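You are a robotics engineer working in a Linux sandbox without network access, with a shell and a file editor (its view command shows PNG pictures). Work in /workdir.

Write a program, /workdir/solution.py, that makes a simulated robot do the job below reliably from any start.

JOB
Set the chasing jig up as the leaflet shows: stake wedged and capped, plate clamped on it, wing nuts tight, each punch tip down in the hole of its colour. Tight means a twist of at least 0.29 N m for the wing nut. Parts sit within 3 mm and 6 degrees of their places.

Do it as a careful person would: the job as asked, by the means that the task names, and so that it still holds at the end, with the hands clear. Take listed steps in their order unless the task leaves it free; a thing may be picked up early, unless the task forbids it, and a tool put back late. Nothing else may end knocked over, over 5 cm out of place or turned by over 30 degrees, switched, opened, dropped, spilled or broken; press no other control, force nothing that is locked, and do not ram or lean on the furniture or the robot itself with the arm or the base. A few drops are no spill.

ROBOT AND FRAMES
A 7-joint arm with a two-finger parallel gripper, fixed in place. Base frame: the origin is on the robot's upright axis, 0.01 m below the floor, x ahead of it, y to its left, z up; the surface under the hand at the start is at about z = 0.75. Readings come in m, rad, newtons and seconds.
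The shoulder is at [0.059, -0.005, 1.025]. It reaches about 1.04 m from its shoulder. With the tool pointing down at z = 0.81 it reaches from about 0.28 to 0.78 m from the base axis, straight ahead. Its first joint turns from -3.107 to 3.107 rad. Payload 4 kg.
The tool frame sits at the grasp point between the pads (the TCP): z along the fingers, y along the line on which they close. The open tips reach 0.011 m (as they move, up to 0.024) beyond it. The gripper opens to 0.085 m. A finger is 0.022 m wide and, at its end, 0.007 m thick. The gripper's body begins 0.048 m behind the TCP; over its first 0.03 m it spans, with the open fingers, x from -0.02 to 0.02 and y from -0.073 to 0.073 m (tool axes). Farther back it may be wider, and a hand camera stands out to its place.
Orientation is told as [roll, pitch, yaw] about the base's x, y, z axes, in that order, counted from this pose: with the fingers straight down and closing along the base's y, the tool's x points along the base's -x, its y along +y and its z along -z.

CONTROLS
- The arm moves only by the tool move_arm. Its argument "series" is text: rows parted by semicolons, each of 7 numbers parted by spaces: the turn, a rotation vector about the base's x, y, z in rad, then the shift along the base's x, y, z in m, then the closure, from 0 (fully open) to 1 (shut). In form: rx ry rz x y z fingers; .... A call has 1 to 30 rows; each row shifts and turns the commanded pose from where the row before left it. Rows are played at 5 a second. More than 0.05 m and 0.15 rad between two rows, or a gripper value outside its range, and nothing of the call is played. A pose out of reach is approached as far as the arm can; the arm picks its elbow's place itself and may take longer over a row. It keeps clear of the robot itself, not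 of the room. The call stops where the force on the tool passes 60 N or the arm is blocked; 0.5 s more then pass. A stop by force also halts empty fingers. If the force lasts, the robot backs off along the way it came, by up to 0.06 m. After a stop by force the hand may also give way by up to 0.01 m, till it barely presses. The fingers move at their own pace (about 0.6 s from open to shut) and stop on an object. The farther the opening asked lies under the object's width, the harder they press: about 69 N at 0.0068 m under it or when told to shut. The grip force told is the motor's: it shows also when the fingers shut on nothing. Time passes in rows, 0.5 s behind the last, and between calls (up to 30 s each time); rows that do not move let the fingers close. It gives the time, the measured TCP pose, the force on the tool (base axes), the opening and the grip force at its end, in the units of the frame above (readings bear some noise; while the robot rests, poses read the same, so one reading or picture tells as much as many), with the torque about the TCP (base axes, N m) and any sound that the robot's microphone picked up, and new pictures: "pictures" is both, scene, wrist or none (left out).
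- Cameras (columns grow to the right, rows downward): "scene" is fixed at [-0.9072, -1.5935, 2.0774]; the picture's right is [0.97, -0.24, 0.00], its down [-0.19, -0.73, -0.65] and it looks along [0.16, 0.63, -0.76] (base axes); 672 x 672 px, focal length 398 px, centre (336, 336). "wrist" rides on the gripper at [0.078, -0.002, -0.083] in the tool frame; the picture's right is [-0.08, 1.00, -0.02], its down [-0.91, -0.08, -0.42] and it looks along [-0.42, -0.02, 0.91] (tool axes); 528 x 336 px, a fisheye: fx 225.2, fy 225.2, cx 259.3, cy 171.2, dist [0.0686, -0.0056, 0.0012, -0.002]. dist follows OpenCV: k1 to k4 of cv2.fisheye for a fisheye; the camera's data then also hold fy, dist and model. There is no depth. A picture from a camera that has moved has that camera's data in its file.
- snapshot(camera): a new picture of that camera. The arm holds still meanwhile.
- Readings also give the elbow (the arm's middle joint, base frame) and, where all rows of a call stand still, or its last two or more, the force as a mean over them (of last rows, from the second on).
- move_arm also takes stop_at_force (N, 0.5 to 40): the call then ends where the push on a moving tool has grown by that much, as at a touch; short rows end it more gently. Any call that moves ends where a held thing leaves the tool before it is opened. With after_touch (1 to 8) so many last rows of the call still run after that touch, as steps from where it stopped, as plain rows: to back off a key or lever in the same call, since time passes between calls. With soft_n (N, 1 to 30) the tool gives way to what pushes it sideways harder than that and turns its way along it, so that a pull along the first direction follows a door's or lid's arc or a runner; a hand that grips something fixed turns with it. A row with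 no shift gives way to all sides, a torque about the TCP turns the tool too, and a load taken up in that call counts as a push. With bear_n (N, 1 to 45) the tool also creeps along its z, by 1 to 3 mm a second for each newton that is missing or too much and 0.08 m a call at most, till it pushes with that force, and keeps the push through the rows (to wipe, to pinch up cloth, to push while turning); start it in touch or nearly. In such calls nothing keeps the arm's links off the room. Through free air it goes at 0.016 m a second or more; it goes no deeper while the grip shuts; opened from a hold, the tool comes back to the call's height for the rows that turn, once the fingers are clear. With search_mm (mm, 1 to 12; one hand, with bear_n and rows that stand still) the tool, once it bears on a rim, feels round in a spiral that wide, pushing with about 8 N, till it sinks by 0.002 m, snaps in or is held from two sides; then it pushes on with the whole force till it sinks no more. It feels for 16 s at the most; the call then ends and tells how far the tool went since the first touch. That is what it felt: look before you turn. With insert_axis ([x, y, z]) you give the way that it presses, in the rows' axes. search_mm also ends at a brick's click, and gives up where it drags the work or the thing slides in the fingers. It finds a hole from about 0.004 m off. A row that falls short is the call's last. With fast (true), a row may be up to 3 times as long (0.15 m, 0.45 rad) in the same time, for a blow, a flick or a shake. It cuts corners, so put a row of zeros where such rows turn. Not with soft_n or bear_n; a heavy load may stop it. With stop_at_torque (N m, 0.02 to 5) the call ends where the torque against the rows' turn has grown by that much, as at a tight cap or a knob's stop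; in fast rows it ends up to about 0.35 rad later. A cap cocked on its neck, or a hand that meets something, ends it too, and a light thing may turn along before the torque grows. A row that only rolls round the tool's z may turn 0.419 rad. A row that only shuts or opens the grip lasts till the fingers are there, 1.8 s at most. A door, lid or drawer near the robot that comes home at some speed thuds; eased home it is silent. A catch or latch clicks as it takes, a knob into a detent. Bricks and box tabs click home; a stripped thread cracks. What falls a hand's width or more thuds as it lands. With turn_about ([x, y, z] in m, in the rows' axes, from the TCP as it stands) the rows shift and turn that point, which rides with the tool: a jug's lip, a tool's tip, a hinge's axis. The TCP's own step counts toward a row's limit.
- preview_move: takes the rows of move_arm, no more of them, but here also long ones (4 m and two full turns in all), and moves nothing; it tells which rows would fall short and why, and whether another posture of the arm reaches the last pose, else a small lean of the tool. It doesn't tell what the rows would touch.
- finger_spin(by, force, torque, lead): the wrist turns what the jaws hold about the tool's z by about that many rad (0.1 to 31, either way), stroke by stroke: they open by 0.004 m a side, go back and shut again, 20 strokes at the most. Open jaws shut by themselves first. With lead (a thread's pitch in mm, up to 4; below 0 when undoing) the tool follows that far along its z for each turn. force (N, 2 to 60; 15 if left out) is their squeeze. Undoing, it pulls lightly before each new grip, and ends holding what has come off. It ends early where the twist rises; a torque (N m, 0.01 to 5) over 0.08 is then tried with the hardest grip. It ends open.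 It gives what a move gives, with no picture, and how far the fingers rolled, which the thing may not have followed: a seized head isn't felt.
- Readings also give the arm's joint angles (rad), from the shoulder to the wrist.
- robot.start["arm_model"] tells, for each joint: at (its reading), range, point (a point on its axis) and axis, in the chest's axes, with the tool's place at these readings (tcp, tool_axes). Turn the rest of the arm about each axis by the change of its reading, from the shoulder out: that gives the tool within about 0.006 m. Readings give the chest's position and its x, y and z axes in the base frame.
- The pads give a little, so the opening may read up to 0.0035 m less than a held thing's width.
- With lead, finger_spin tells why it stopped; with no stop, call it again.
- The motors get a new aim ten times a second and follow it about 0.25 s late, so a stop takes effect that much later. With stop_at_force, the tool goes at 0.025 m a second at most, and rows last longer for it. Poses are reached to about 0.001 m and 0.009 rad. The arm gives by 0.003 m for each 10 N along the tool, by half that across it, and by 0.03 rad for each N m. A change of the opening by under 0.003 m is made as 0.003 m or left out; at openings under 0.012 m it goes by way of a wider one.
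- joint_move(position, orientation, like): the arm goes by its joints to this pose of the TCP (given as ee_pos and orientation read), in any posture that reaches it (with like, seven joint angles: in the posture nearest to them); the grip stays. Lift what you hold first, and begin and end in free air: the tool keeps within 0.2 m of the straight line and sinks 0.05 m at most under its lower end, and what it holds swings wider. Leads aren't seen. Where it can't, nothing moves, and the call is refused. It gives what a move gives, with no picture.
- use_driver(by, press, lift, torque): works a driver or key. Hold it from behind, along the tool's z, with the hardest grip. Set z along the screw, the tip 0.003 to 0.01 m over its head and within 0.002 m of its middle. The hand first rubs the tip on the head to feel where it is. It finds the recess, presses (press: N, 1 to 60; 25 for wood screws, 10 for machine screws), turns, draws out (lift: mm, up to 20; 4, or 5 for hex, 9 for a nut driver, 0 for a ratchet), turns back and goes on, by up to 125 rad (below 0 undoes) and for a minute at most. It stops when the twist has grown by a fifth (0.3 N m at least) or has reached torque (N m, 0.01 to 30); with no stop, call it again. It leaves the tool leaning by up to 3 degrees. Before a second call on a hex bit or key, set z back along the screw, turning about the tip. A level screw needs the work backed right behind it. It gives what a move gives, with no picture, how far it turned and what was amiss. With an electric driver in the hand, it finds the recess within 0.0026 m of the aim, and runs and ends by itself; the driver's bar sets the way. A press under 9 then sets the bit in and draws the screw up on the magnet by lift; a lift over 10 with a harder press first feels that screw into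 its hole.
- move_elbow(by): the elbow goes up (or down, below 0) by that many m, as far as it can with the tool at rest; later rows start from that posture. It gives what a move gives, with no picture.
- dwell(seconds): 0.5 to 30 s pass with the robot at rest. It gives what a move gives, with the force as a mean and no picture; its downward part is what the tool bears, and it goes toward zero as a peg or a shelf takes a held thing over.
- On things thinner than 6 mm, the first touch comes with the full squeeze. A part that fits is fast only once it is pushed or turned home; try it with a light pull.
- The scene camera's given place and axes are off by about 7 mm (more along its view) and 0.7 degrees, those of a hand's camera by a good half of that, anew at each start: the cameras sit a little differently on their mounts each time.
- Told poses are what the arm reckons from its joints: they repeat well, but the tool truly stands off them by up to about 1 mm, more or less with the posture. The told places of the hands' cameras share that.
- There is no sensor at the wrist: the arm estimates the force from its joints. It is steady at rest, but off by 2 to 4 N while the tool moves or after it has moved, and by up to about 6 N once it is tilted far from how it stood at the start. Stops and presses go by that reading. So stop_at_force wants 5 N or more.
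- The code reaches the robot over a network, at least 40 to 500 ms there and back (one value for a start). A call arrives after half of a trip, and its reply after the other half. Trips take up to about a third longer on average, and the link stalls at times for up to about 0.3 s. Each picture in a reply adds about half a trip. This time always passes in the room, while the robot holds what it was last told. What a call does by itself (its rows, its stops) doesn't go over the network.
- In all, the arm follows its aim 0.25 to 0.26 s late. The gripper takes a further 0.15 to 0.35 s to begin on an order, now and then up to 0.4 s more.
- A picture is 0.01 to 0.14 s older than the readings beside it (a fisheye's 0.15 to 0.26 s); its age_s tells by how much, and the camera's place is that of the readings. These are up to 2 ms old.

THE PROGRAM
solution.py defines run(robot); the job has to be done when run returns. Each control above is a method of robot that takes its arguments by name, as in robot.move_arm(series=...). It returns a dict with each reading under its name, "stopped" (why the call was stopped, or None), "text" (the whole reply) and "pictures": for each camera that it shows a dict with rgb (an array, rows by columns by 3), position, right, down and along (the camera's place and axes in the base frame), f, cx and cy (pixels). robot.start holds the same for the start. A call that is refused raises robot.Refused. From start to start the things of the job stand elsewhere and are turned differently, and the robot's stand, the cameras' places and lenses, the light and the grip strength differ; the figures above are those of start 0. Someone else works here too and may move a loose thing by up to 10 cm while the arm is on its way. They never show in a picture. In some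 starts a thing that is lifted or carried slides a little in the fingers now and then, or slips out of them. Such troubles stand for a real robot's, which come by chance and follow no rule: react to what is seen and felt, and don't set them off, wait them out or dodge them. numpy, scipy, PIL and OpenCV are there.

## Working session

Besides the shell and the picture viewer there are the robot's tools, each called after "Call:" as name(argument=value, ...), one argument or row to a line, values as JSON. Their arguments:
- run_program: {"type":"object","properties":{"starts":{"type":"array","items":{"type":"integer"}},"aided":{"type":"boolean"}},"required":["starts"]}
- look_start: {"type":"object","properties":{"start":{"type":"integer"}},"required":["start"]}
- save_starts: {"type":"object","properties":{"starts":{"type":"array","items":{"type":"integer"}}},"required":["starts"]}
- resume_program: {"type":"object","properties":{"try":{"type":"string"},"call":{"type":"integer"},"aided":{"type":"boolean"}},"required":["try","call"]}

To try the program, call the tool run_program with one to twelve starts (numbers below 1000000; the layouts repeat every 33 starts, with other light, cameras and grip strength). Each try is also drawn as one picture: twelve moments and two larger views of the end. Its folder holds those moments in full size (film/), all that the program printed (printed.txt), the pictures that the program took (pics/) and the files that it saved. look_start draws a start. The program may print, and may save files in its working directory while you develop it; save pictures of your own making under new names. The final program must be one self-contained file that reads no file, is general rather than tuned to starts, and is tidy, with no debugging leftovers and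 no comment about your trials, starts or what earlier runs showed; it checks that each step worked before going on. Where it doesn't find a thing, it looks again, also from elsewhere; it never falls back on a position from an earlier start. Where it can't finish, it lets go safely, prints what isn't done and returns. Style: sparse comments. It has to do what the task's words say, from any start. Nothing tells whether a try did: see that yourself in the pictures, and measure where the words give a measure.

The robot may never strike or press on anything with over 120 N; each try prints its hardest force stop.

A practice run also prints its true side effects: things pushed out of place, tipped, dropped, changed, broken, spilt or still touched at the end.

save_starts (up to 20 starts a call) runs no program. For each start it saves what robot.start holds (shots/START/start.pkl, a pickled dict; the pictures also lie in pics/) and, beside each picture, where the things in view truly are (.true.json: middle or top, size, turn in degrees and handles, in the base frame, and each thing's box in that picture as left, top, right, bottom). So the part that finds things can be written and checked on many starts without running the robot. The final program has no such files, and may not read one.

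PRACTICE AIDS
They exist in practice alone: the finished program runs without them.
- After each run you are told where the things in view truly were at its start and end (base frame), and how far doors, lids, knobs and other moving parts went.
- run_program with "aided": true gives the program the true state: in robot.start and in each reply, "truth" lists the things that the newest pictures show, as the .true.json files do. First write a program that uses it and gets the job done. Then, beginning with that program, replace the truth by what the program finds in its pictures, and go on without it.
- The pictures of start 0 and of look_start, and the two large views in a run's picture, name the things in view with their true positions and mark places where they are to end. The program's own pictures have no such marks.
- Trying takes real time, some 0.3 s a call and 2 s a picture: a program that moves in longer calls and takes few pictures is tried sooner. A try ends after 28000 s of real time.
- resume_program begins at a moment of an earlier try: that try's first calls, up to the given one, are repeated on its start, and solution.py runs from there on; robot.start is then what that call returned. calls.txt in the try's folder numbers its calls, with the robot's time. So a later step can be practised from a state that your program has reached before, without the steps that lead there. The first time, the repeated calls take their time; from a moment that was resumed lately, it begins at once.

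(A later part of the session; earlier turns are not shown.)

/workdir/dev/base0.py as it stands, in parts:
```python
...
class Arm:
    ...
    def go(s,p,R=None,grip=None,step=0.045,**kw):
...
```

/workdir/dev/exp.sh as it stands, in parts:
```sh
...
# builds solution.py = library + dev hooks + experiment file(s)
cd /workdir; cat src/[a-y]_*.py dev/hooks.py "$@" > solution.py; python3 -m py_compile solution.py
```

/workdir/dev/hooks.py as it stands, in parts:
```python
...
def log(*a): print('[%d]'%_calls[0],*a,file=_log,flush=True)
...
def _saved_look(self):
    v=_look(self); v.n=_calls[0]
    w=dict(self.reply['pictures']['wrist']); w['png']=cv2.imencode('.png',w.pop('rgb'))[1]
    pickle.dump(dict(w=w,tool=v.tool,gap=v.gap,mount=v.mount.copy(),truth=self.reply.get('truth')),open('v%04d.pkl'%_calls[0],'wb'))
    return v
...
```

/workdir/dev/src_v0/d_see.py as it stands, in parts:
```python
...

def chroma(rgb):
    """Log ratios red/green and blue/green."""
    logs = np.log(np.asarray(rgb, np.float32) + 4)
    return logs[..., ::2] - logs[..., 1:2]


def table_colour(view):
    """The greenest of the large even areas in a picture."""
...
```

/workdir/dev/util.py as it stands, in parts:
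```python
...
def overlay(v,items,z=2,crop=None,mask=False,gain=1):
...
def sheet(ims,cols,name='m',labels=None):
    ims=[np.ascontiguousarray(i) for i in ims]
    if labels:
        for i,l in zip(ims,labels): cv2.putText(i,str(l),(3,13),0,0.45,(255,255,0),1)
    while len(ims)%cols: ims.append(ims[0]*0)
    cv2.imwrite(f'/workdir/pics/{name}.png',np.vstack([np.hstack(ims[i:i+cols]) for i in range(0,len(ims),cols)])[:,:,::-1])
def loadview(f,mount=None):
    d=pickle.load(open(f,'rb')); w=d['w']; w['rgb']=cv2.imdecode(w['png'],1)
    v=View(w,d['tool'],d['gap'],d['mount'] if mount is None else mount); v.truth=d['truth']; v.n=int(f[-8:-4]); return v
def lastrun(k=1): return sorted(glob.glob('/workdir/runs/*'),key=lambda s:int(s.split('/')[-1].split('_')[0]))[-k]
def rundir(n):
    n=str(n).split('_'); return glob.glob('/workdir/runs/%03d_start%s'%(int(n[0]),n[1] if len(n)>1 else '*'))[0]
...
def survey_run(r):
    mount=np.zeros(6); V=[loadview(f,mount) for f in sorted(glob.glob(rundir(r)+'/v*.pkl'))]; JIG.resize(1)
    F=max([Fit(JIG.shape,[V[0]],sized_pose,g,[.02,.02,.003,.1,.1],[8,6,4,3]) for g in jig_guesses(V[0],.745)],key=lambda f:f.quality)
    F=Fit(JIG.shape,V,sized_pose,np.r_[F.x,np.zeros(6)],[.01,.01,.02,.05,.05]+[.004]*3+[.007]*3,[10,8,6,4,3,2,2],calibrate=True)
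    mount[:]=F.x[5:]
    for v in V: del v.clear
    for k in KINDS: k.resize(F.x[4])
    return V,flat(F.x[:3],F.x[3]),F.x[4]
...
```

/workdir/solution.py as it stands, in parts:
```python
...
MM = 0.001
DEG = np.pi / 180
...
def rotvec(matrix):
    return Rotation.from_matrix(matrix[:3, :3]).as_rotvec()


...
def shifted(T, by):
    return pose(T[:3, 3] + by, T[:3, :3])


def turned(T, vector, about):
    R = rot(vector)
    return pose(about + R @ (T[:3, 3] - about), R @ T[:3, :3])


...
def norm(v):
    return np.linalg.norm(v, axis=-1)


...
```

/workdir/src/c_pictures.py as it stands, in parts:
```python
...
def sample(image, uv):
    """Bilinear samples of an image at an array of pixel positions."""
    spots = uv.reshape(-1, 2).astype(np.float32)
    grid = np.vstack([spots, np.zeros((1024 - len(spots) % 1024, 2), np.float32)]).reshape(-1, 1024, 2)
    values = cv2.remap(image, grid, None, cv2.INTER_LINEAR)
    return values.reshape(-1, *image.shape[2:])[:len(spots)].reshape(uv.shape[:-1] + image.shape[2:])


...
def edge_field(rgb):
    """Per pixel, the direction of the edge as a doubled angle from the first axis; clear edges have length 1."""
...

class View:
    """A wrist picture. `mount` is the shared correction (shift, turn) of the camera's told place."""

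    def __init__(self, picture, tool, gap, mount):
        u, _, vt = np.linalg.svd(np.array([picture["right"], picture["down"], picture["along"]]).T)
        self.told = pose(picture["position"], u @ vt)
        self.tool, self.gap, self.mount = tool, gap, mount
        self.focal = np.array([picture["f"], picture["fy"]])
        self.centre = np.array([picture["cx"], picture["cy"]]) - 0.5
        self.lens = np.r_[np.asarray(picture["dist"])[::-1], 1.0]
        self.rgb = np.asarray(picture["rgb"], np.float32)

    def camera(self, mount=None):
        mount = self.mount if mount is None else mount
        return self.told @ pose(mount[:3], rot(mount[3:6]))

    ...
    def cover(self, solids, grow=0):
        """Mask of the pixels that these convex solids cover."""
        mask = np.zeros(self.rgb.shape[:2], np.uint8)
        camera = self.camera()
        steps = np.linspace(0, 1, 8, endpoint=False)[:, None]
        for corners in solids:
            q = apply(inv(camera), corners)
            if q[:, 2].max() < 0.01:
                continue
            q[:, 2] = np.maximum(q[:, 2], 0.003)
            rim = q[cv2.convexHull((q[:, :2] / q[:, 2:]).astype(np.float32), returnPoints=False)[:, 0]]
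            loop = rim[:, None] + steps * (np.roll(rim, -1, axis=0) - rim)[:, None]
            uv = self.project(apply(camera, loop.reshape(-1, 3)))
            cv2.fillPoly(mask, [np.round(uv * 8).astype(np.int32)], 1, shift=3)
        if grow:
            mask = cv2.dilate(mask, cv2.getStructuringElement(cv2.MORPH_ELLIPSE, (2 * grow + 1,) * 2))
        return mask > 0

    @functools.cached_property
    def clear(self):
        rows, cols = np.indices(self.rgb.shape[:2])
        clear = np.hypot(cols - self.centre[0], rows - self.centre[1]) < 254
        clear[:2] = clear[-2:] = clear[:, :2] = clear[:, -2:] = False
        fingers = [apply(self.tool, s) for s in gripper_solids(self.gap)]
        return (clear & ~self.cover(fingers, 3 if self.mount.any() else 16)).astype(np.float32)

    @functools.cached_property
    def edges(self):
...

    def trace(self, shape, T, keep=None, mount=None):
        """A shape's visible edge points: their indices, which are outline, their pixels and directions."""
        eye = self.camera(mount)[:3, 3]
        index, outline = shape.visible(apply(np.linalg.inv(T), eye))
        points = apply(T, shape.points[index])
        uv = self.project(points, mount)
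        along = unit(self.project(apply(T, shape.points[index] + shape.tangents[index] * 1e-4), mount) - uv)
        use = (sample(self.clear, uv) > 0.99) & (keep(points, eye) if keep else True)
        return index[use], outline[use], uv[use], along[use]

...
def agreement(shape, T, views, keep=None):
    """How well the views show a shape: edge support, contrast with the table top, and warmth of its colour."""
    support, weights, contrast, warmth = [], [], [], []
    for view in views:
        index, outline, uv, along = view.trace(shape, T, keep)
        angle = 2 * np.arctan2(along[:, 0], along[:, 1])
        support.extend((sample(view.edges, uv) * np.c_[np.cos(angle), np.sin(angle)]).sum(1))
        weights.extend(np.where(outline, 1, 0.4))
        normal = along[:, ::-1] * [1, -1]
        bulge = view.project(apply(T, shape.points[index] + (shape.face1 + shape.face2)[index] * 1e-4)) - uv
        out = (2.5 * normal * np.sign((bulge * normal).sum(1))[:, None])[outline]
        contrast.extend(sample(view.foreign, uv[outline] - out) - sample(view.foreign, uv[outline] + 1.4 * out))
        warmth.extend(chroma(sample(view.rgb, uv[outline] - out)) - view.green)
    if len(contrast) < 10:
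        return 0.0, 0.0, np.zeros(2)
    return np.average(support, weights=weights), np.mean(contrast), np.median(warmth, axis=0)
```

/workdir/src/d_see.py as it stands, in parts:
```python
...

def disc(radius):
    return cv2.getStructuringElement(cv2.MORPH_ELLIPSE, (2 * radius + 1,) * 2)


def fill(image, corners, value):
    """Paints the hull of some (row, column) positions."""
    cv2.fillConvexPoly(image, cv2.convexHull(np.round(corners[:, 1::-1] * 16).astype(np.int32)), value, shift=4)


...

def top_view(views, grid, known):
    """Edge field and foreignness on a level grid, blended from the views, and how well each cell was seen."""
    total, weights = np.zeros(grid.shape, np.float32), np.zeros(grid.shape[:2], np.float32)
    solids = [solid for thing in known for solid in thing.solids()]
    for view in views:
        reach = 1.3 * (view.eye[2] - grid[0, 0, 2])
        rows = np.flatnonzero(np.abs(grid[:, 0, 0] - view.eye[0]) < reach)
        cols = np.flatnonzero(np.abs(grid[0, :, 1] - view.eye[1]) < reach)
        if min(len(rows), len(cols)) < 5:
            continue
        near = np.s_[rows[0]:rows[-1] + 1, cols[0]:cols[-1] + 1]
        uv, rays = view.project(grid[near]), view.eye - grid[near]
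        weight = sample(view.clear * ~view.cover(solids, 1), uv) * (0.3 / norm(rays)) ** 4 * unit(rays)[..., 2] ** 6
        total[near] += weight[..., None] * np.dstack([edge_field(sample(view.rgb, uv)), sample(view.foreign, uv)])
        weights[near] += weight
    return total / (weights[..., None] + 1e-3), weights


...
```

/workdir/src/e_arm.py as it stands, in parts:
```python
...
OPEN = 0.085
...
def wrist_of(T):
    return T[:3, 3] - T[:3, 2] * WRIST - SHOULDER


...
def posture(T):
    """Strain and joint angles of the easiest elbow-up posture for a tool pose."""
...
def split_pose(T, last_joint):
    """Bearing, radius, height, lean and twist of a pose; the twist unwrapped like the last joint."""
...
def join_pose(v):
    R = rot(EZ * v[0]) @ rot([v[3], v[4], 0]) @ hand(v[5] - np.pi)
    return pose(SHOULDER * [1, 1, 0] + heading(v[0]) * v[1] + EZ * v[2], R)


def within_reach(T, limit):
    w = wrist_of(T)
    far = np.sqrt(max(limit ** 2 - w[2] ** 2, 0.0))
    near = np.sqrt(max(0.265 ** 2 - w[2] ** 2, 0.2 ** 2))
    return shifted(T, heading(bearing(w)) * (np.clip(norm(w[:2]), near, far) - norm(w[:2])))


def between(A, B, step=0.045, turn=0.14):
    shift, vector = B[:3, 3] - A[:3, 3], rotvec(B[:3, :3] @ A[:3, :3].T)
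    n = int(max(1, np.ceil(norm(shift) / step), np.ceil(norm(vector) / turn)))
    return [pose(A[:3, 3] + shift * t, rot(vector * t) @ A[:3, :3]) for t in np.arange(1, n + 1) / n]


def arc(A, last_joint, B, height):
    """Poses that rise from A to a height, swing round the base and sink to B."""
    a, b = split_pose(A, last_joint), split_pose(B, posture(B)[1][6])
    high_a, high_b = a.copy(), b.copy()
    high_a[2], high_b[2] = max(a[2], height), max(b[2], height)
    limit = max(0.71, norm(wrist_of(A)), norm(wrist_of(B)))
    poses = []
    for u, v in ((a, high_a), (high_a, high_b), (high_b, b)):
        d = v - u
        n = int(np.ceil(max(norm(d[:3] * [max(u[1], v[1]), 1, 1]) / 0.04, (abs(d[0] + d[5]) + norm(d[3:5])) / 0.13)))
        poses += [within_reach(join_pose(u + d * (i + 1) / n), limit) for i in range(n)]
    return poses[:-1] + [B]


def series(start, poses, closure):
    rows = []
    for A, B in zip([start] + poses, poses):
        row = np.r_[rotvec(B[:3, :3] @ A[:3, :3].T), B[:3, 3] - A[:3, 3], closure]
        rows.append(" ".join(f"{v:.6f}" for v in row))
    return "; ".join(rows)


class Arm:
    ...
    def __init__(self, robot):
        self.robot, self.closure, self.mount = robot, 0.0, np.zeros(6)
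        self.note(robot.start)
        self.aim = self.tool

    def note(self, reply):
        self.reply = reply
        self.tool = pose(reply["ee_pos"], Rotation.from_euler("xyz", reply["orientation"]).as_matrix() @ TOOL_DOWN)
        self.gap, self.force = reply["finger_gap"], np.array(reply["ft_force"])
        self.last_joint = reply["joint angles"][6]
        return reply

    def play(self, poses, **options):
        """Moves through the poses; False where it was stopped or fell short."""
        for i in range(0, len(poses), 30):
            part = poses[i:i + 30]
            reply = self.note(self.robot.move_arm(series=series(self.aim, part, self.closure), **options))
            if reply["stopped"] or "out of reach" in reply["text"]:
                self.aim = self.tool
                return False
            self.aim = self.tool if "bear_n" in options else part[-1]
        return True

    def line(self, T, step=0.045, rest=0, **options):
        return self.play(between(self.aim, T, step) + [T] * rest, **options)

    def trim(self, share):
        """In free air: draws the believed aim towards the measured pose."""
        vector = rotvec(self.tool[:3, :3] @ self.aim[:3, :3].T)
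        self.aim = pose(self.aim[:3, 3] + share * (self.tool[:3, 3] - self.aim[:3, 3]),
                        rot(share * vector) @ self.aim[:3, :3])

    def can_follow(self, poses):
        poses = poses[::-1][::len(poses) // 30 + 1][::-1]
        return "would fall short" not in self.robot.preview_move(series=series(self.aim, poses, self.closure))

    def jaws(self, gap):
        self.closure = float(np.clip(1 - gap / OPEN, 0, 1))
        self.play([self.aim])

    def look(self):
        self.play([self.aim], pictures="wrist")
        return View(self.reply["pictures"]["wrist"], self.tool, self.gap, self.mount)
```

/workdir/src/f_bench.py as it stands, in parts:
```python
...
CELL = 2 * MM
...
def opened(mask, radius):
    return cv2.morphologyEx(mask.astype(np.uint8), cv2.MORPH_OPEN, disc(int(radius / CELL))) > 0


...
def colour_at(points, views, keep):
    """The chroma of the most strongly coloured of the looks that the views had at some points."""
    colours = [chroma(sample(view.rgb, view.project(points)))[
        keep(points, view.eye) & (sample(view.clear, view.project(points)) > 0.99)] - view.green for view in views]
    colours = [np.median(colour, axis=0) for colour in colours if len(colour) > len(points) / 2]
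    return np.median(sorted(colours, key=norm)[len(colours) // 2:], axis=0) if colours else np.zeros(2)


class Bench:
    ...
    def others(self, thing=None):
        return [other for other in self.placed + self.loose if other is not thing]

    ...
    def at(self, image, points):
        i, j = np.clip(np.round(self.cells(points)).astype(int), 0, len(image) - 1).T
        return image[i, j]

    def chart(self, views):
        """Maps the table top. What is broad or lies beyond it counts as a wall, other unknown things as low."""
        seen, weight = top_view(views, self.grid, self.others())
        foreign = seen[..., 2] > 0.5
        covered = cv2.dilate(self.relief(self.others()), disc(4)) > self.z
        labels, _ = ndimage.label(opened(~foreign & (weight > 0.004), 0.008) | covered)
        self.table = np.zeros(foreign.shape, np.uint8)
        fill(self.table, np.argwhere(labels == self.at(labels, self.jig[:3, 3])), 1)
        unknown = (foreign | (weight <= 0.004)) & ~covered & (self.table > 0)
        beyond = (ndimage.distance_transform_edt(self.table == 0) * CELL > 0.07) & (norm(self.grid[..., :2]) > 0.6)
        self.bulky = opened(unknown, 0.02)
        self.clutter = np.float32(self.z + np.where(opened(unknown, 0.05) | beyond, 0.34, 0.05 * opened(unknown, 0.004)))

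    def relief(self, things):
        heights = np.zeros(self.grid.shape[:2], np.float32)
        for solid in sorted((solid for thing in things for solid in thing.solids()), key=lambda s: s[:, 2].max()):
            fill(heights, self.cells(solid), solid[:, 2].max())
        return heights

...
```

View /workdir/pics/m.png

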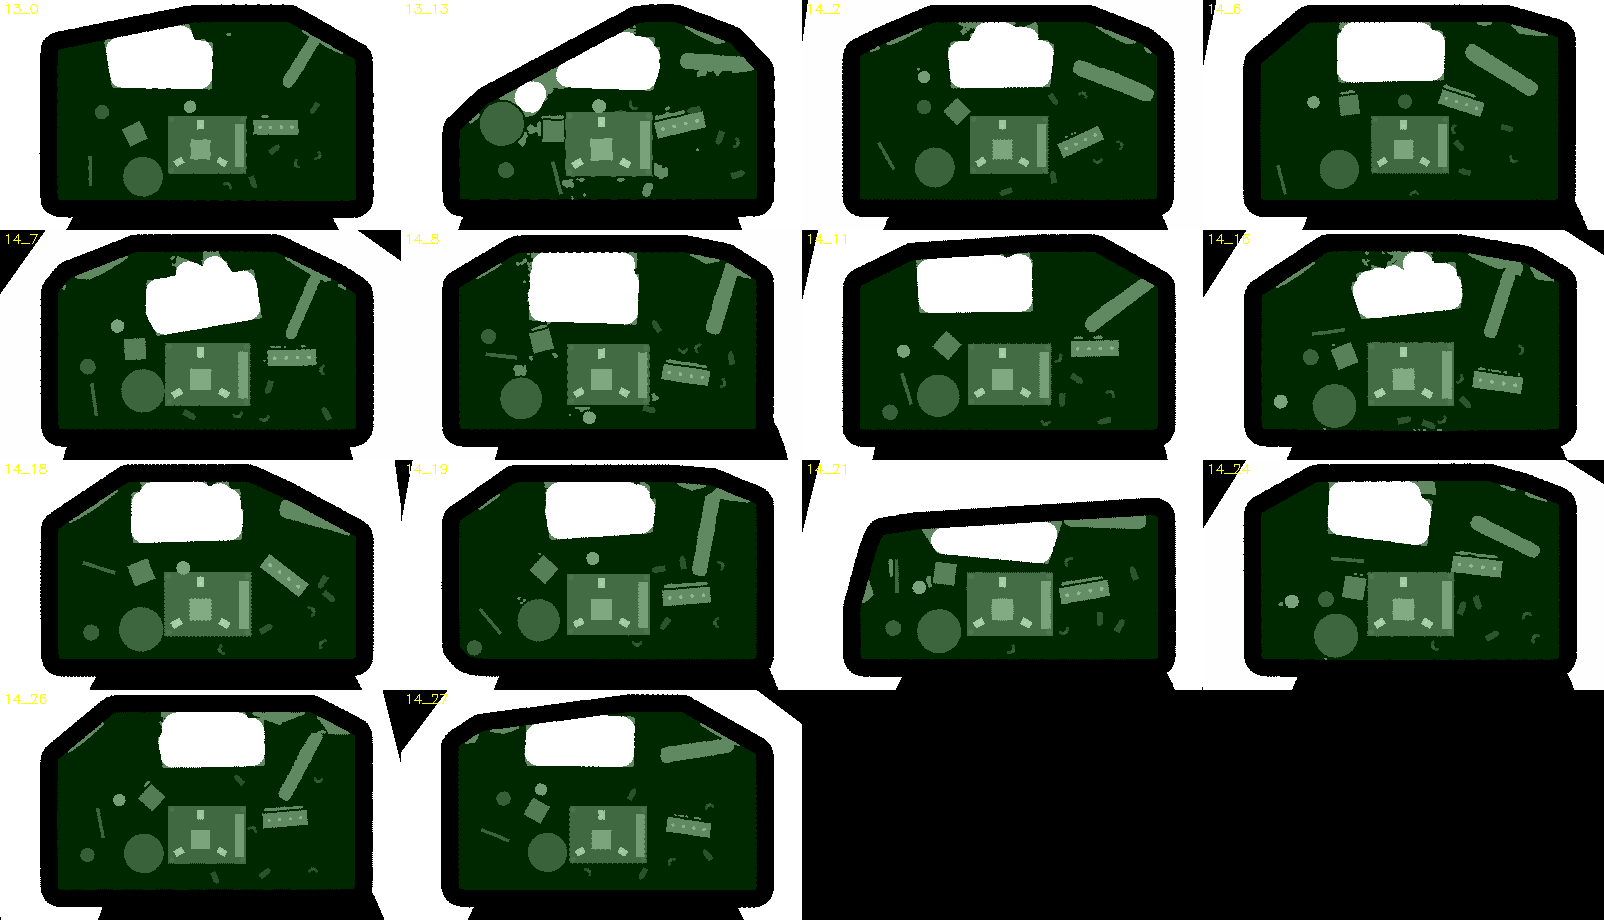

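```bash
cd /workdir && cat > dev/o2.py <<'EOF'
exec(open('/workdir/dev/util.py').read())
ims=[]
for r,ns in (('13_13',(6,16)),('14_8',(4,))):
    print(np.array([loadview(f).green for f in sorted(glob.glob(rundir(r)+'/v*.pkl'))]).T.round(2))
    for n in ns:
        v=loadview(rundir(r)+'/v%04d.pkl'%n)
        a=overlay(v,[],1); v.rgb=np.dstack([v.foreign*255]*3); ims.append(np.vstack([a,overlay(v,[],1)]))
sheet(ims,3)
EOF
python3 dev/o2.py
```

```text
[[ 0.03  0.05  0.02  0.03  0.03  0.03  0.05  0.05  0.04  0.02  0.02  0.04  0.04  0.03  0.04  0.03]
 [-0.42 -0.4  -0.18 -0.42 -0.42 -0.42 -0.39 -0.39 -0.4  -0.43 -0.19 -0.42 -0.4  -0.42 -0.21 -0.42]]
[[-0.17 -0.15 -0.16 -0.16 -0.17 -0.17 -0.17 -0.16 -0.16 -0.17 -0.17 -0.15 -0.17 -0.16 -0.17 -0.15 -0.16]
 [-0.18 -0.18 -0.19 -0.18 -0.17 -0.17 -0.16 -0.15 -0.18 -0.18 -0.18 -0.17 -0.18 -0.17 -0.17 -0.16 -0.17]]
```

View /workdir/pics/m.png

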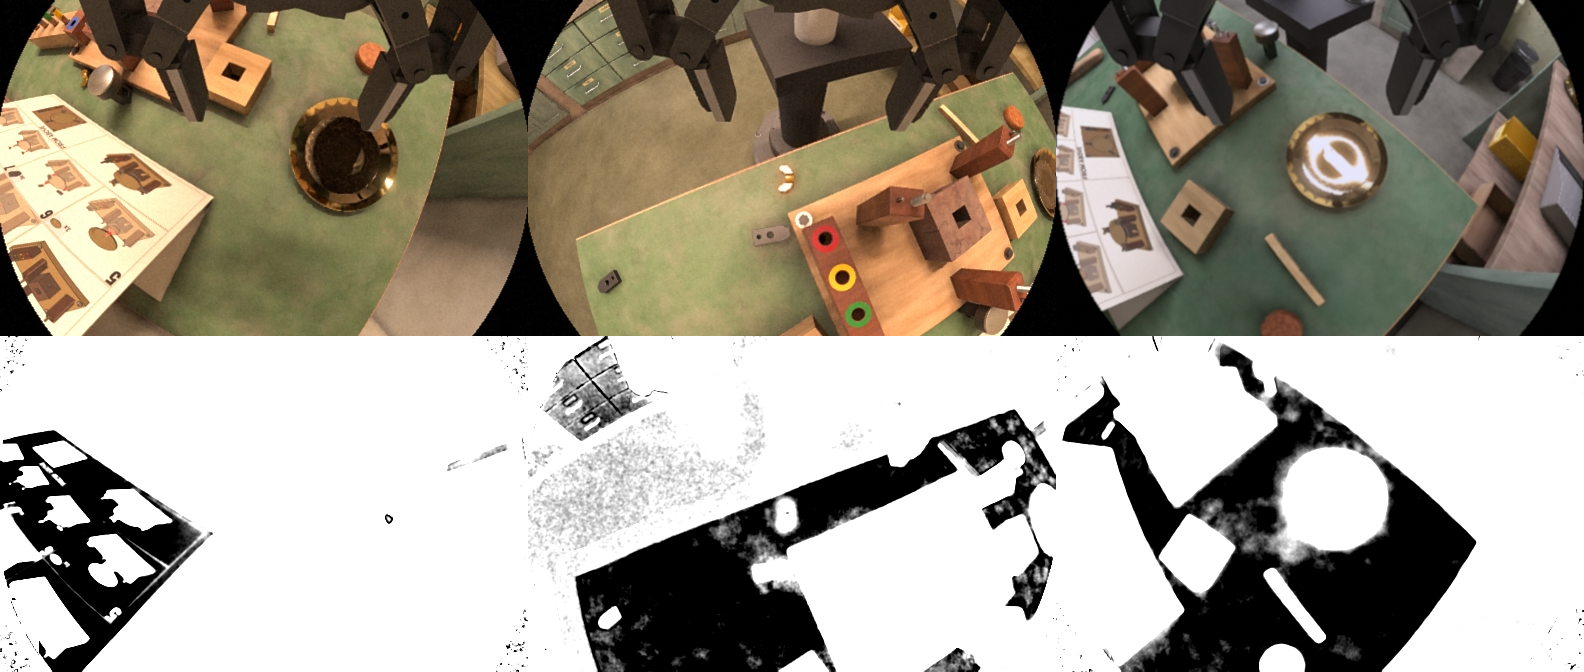

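```bash
cd /workdir && cat > dev/rep.py <<'EOF'
def rep(f,*pairs):
    f='/workdir/'+(f if '/' in f else 'src/'+f); s=open(f).read()
    for a,b in zip(pairs[::2],pairs[1::2]):
        assert s.count(a)==1,(f,s.count(a),a)
        s=s.replace(a,b)
    open(f,'w').write(s)
def cut(f,a,b,new):
    """replace from the start of a up to the start of b (None: the end)"""
    f='/workdir/'+(f if '/' in f else 'src/'+f); s=open(f).read()
    assert s.count(a)==1,(f,s.count(a),a)
    i=s.index(a); j=s.index(b,i+1) if b else len(s)
    open(f,'w').write(s[:i]+new+s[j:])
EOF
python3 - <<'EOF'
exec(open('/workdir/dev/rep.py').read())
rep('c_pictures.py','''class View:
    """A wrist picture. `mount` is the shared correction (shift, turn) of the camera's told place."""

    def __init__(self, picture, tool, gap, mount):''','''class Optics:
    """What all views share: the correction (shift, turn) of the camera's told place, and the table top's chroma."""

    def __init__(self):
        self.mount, self.green = np.zeros(6), np.zeros(2)


class View:
    """A picture of the wrist camera."""

    def __init__(self, picture, tool, gap, optics):''',
'self.tool, self.gap, self.mount = tool, gap, mount','self.tool, self.gap, self.optics = tool, gap, optics',
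'mount = self.mount if mount is None','mount = self.optics.mount if mount is None',
'3 if self.mount.any()','3 if self.optics.mount.any()',
'cv2.getStructuringElement(cv2.MORPH_ELLIPSE, (2 * grow + 1,) * 2))','disc(grow))',
'def chroma(rgb):','''def disc(radius):
    return cv2.getStructuringElement(cv2.MORPH_ELLIPSE, (2 * radius + 1,) * 2)


def chroma(rgb):''',
'- view.green)','- view.optics.green)')
cut('c_pictures.py','''    @functools.cached_property
    def green(self)''','    def trace(','''    def table_colour(self):
        """The chroma of the greenest of the large even areas."""
        rgb = cv2.blur(self.rgb, (5, 5))
        colours = chroma(rgb[(self.clear > 0) & (rgb.max(axis=2) < 200)])[::7]
        colour = np.median(colours[colours[:, 0] < np.percentile(colours[:, 0], 12)], axis=0)
        for _ in range(5):
            colour = np.average(colours, axis=0, weights=(norm(colours - colour) < 0.07) + 1e-9)
        return colour

    @functools.cached_property
    def oddness(self):
        """How unlike the table top each pixel is; the top itself stays under about 1."""
        rgb = cv2.GaussianBlur(self.rgb, (0, 0), 0.8)
        tint, light = norm(chroma(rgb) - self.optics.green), np.log(rgb[..., 1] + 4)
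        plain = (tint < 0.07) * self.clear + np.float32(1e-4)
        usual = cv2.blur(light * plain, (41, 41)) / cv2.blur(plain, (41, 41))
        return np.minimum(np.hypot(tint / 0.08, (light - usual) / 0.4) + (rgb.min(axis=2) > 210), 4).astype(np.float32)

    def foreign(self, uv):
        return np.clip(sample(self.oddness, uv) - 0.75, 0, 1)

''')
rep('c_pictures.py','sample(view.foreign, uv[outline] - out) - sample(view.foreign, uv[outline] + 1.4 * out)','view.foreign(uv[outline] - out) - view.foreign(uv[outline] + 1.4 * out)')
cut('d_see.py','def disc(radius)','def fill(','')
rep('d_see.py','''def top_view(views, grid, known):
    """Edge field and foreignness on a level grid, blended from the views, and how well each cell was seen."""
''','''def features(view, uv):
    return np.dstack([edge_field(sample(view.rgb, uv)), view.foreign(uv)])


def top_view(views, grid, known, layers=features):
    """Layers on a level grid, blended from the views past the known things, and how well each cell was seen."""
''','np.dstack([edge_field(sample(view.rgb, uv)), sample(view.foreign, uv)])\n        weights','layers(view, uv)\n        weights')
rep('f_bench.py','- view.green for view in views]','- view.optics.green for view in views]')
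cut('f_bench.py','        seen, weight = top_view(views, self.grid','    def relief','''        odd, weight = top_view(views, self.grid, self.others(), lambda view, uv: sample(view.oddness, uv)[..., None])
        covered = cv2.dilate(self.relief(self.others()), disc(4)) > self.z
        odd = np.where(weight > 0.004, odd[..., 0], 4) * ~covered
        labels, _ = ndimage.label(opened(odd < 1.1, 0.016) | covered)
        top = np.argwhere(labels == self.at(labels, self.jig[:3, 3]))
        self.table = np.zeros(odd.shape, np.uint8)
        fill(self.table, cv2.boxPoints(cv2.minAreaRect(top.astype(np.float32))), 1)
        odd *= self.table
        beyond = (ndimage.distance_transform_edt(self.table == 0) * CELL > 0.07) & (norm(self.grid[..., :2]) > 0.6)
        self.walls = opened(odd > 1.1, 0.05) | beyond
        self.bulky = opened(odd > 2.5, 0.02) | self.walls
        self.clutter = np.float32(self.z + np.where(self.walls, 0.34, 0.05 * opened(odd > 2.5, 0.012)))

''')
rep('e_arm.py','self.robot, self.closure, self.mount = robot, 0.0, np.zeros(6)','self.robot, self.closure, self.optics = robot, 0.0, Optics()','self.gap, self.mount)','self.gap, self.optics)')
cut('e_arm.py','def arc(A','def series(','''def arc(A, last_joint, B, height, radius=1.0, lean=1.0):
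    """Three legs of poses: up from A to a height, round the base within a radius, and down to B."""
    a, b = split_pose(A, last_joint), split_pose(B, posture(B)[1][6])
    high_a, high_b = (np.r_[v[:2], max(v[2], height), v[3:]] for v in (a, b))
    in_a, in_b = (np.r_[v[0], min(v[1], radius), v[2], v[3:5] * lean, v[5]] for v in (high_a, high_b))
    limit = max(0.71, norm(wrist_of(A)), norm(wrist_of(B)))

    def leg(u, v):
        d = v - u
        n = int(max(norm(d[:3] * [max(u[1], v[1]), 1, 1]) / 0.04, (abs(d[0] + d[5]) + norm(d[3:5])) / 0.13) + 0.99)
        return [within_reach(join_pose(u + d * (i + 1) / n), limit) for i in range(n)]

    return leg(a, high_a), leg(high_a, in_a) + leg(in_a, in_b) + leg(in_b, high_b), leg(high_b, b)[:-1] + [B]


''')
cut('e_arm.py','    def play(self',None,'''    def play(self, poses, **options):
        """Moves through the poses; False where it was stopped or fell short."""
        poses = [T for A, B in zip([self.aim] + poses, poses) for T in between(A, B, 0.049, 0.148)]
        for i in range(0, len(poses), 30):
            part = poses[i:i + 30]
            reply = self.note(self.robot.move_arm(series=series(self.aim, part, self.closure), **options))
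            if reply["stopped"] or "out of reach" in reply["text"]:
                self.aim = self.tool
                return False
            self.aim = self.tool if "bear_n" in options else part[-1]
        return True

    def line(self, T, step=0.045, **options):
        return self.play(between(self.aim, T, step), **options)

    def move(self, by, step=0.02, **options):
        return self.line(shifted(self.aim, by), step, **options)

    def settle(self, T):
        """In free air: a fine move from the measured pose, in the whole steps that the arm can make."""
        shift = np.round((T - self.tool)[:3, 3] / MM) * MM
        turn = np.round(rotvec(T[:3, :3] @ self.tool[:3, :3].T) / (0.5 * DEG)) * 0.5 * DEG
        self.aim = self.tool
        if shift.any() or turn.any():
            self.line(shifted(turned(self.tool, turn, self.tool[:3, 3]), shift), 0.01)

    def press(self, goal, way, force, past=0.004, step=0.003):
        """Advances along a way until a little past the goal or until it is held up; gives what is left to go."""
        left = (goal - self.tool)[:3, 3] @ way
        for _ in range(4):
            free = self.move(way * ((goal - self.aim)[:3, 3] @ way + past), step, stop_at_force=force)
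            before, left = left, (goal - self.tool)[:3, 3] @ way
            if free or left < 0.001 or before - left < 0.001:
                break
        return left

    def call(self, control, **arguments):
        reply = self.note(getattr(self.robot, control)(**arguments))
        self.aim = self.tool
        return reply

    def can_follow(self, poses):
        poses = poses[::-1][::len(poses) // 30 + 1][::-1]
        return "would fall short" not in self.robot.preview_move(series=series(self.aim, poses, self.closure))["text"]

    def jaws(self, gap):
        closure = float(np.clip(1 - gap / OPEN, 0, 1))
        if closure != self.closure:
            self.closure = closure
            self.play([self.aim])

    def view(self):
        return View(self.reply["pictures"]["wrist"], self.tool, self.gap, self.optics)

    def look(self):
        self.play([self.aim], pictures="wrist")
        return self.view()
''')
rep('dev/util.py',"v=View(w,d['tool'],d['gap'],d['mount'] if mount is None else mount)","o=mount or Optics()\n    if mount is None: o.mount=d['mount']; o.green=d.get('green',o.green)\n    v=View(w,d['tool'],d['gap'],o)",
"mount=np.zeros(6); V=[loadview","mount=Optics(); V=[loadview","mount[:]=F.x[5:]\n    for v in V: del v.clear","mount.mount=F.x[5:]\n    for v in V: del v.clear\n    mount.green=np.median([v.table_colour() for v in V],0)")
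rep('dev/hooks.py',"mount=v.mount.copy(),","mount=v.optics.mount.copy(),green=v.optics.green,")
EOF
grep -h -m2 preview runs/*/trace.txt | head -3 | cut -c1-600; grep -n -i "preview" dev/e1.py dev/e2.py dev/base0.py runs/00[3-7]*/solution.py | head -5 | cut -c1-250; grep -h -i "short" runs/*/log.txt runs/*/printed.txt | head -5 | cut -c1-500
```

```text
1 preview_move {'n': 23, 'd': [122.7, -230.4, -218.1], 'g': 85.0} -> would fall s=row 5, 6, 7, 8, 9, 10, 11, 12, 13, 20, 21, 22, 23 (row 5: joint 6, 7 at its end (1 is at the shoulder); short by 0.014 m and 0.419 rad; another posture of the arm reaches the last pose)
1 preview_move {'n': 19, 'd': [122.7, -230.4, -218.1], 'g': 85.0} -> every row is=
runs/005_start4/solution.py:76:    print(robot.preview_move(series='0 0 0 0.1 0 0 1;0 0 0 0.2 0 0 1;0 0 3 -0.3 0 0 1'))
runs/005_start4/solution.py:77:    print(robot.preview_move(series='0 0 0 0.1 0 0 1;0 0 3 -0.1 0 0 1'))
runs/005_start4/solution.py:78:    print(robot.preview_move(series='0 0 0 0.1 0 0 1'))
runs/006_start4/solution.py:456:        return "would fall short" not in self.robot.preview_move(series=series(self.aim, poses, self.closure))
runs/007_start4/solution.py:456:        return "would fall short" not in self.robot.preview_move(series=series(self.aim, poses, self.closure))
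out of reach, approached as far as the arm can: row 20 (row 20: joint 6 at its end (1 is at the shoulder); short by 0.012 m and 0.07 rad)
out of reach, approached as far as the arm can: row 1 (row 1: joint 6 at its end (1 is at the shoulder); short by 0.024 m and 0.017 rad)
out of reach, approached as far as the arm can: row 1 (row 1: joint 6 at its end (1 is at the shoulder); short by 0.02 m and 0.017 rad)
short nut3 [ 6.38094494e-05 -6.31288926e-04  1.60675870e-01]
short dog1 [-0.0009      0.00754812  0.10964246]
```

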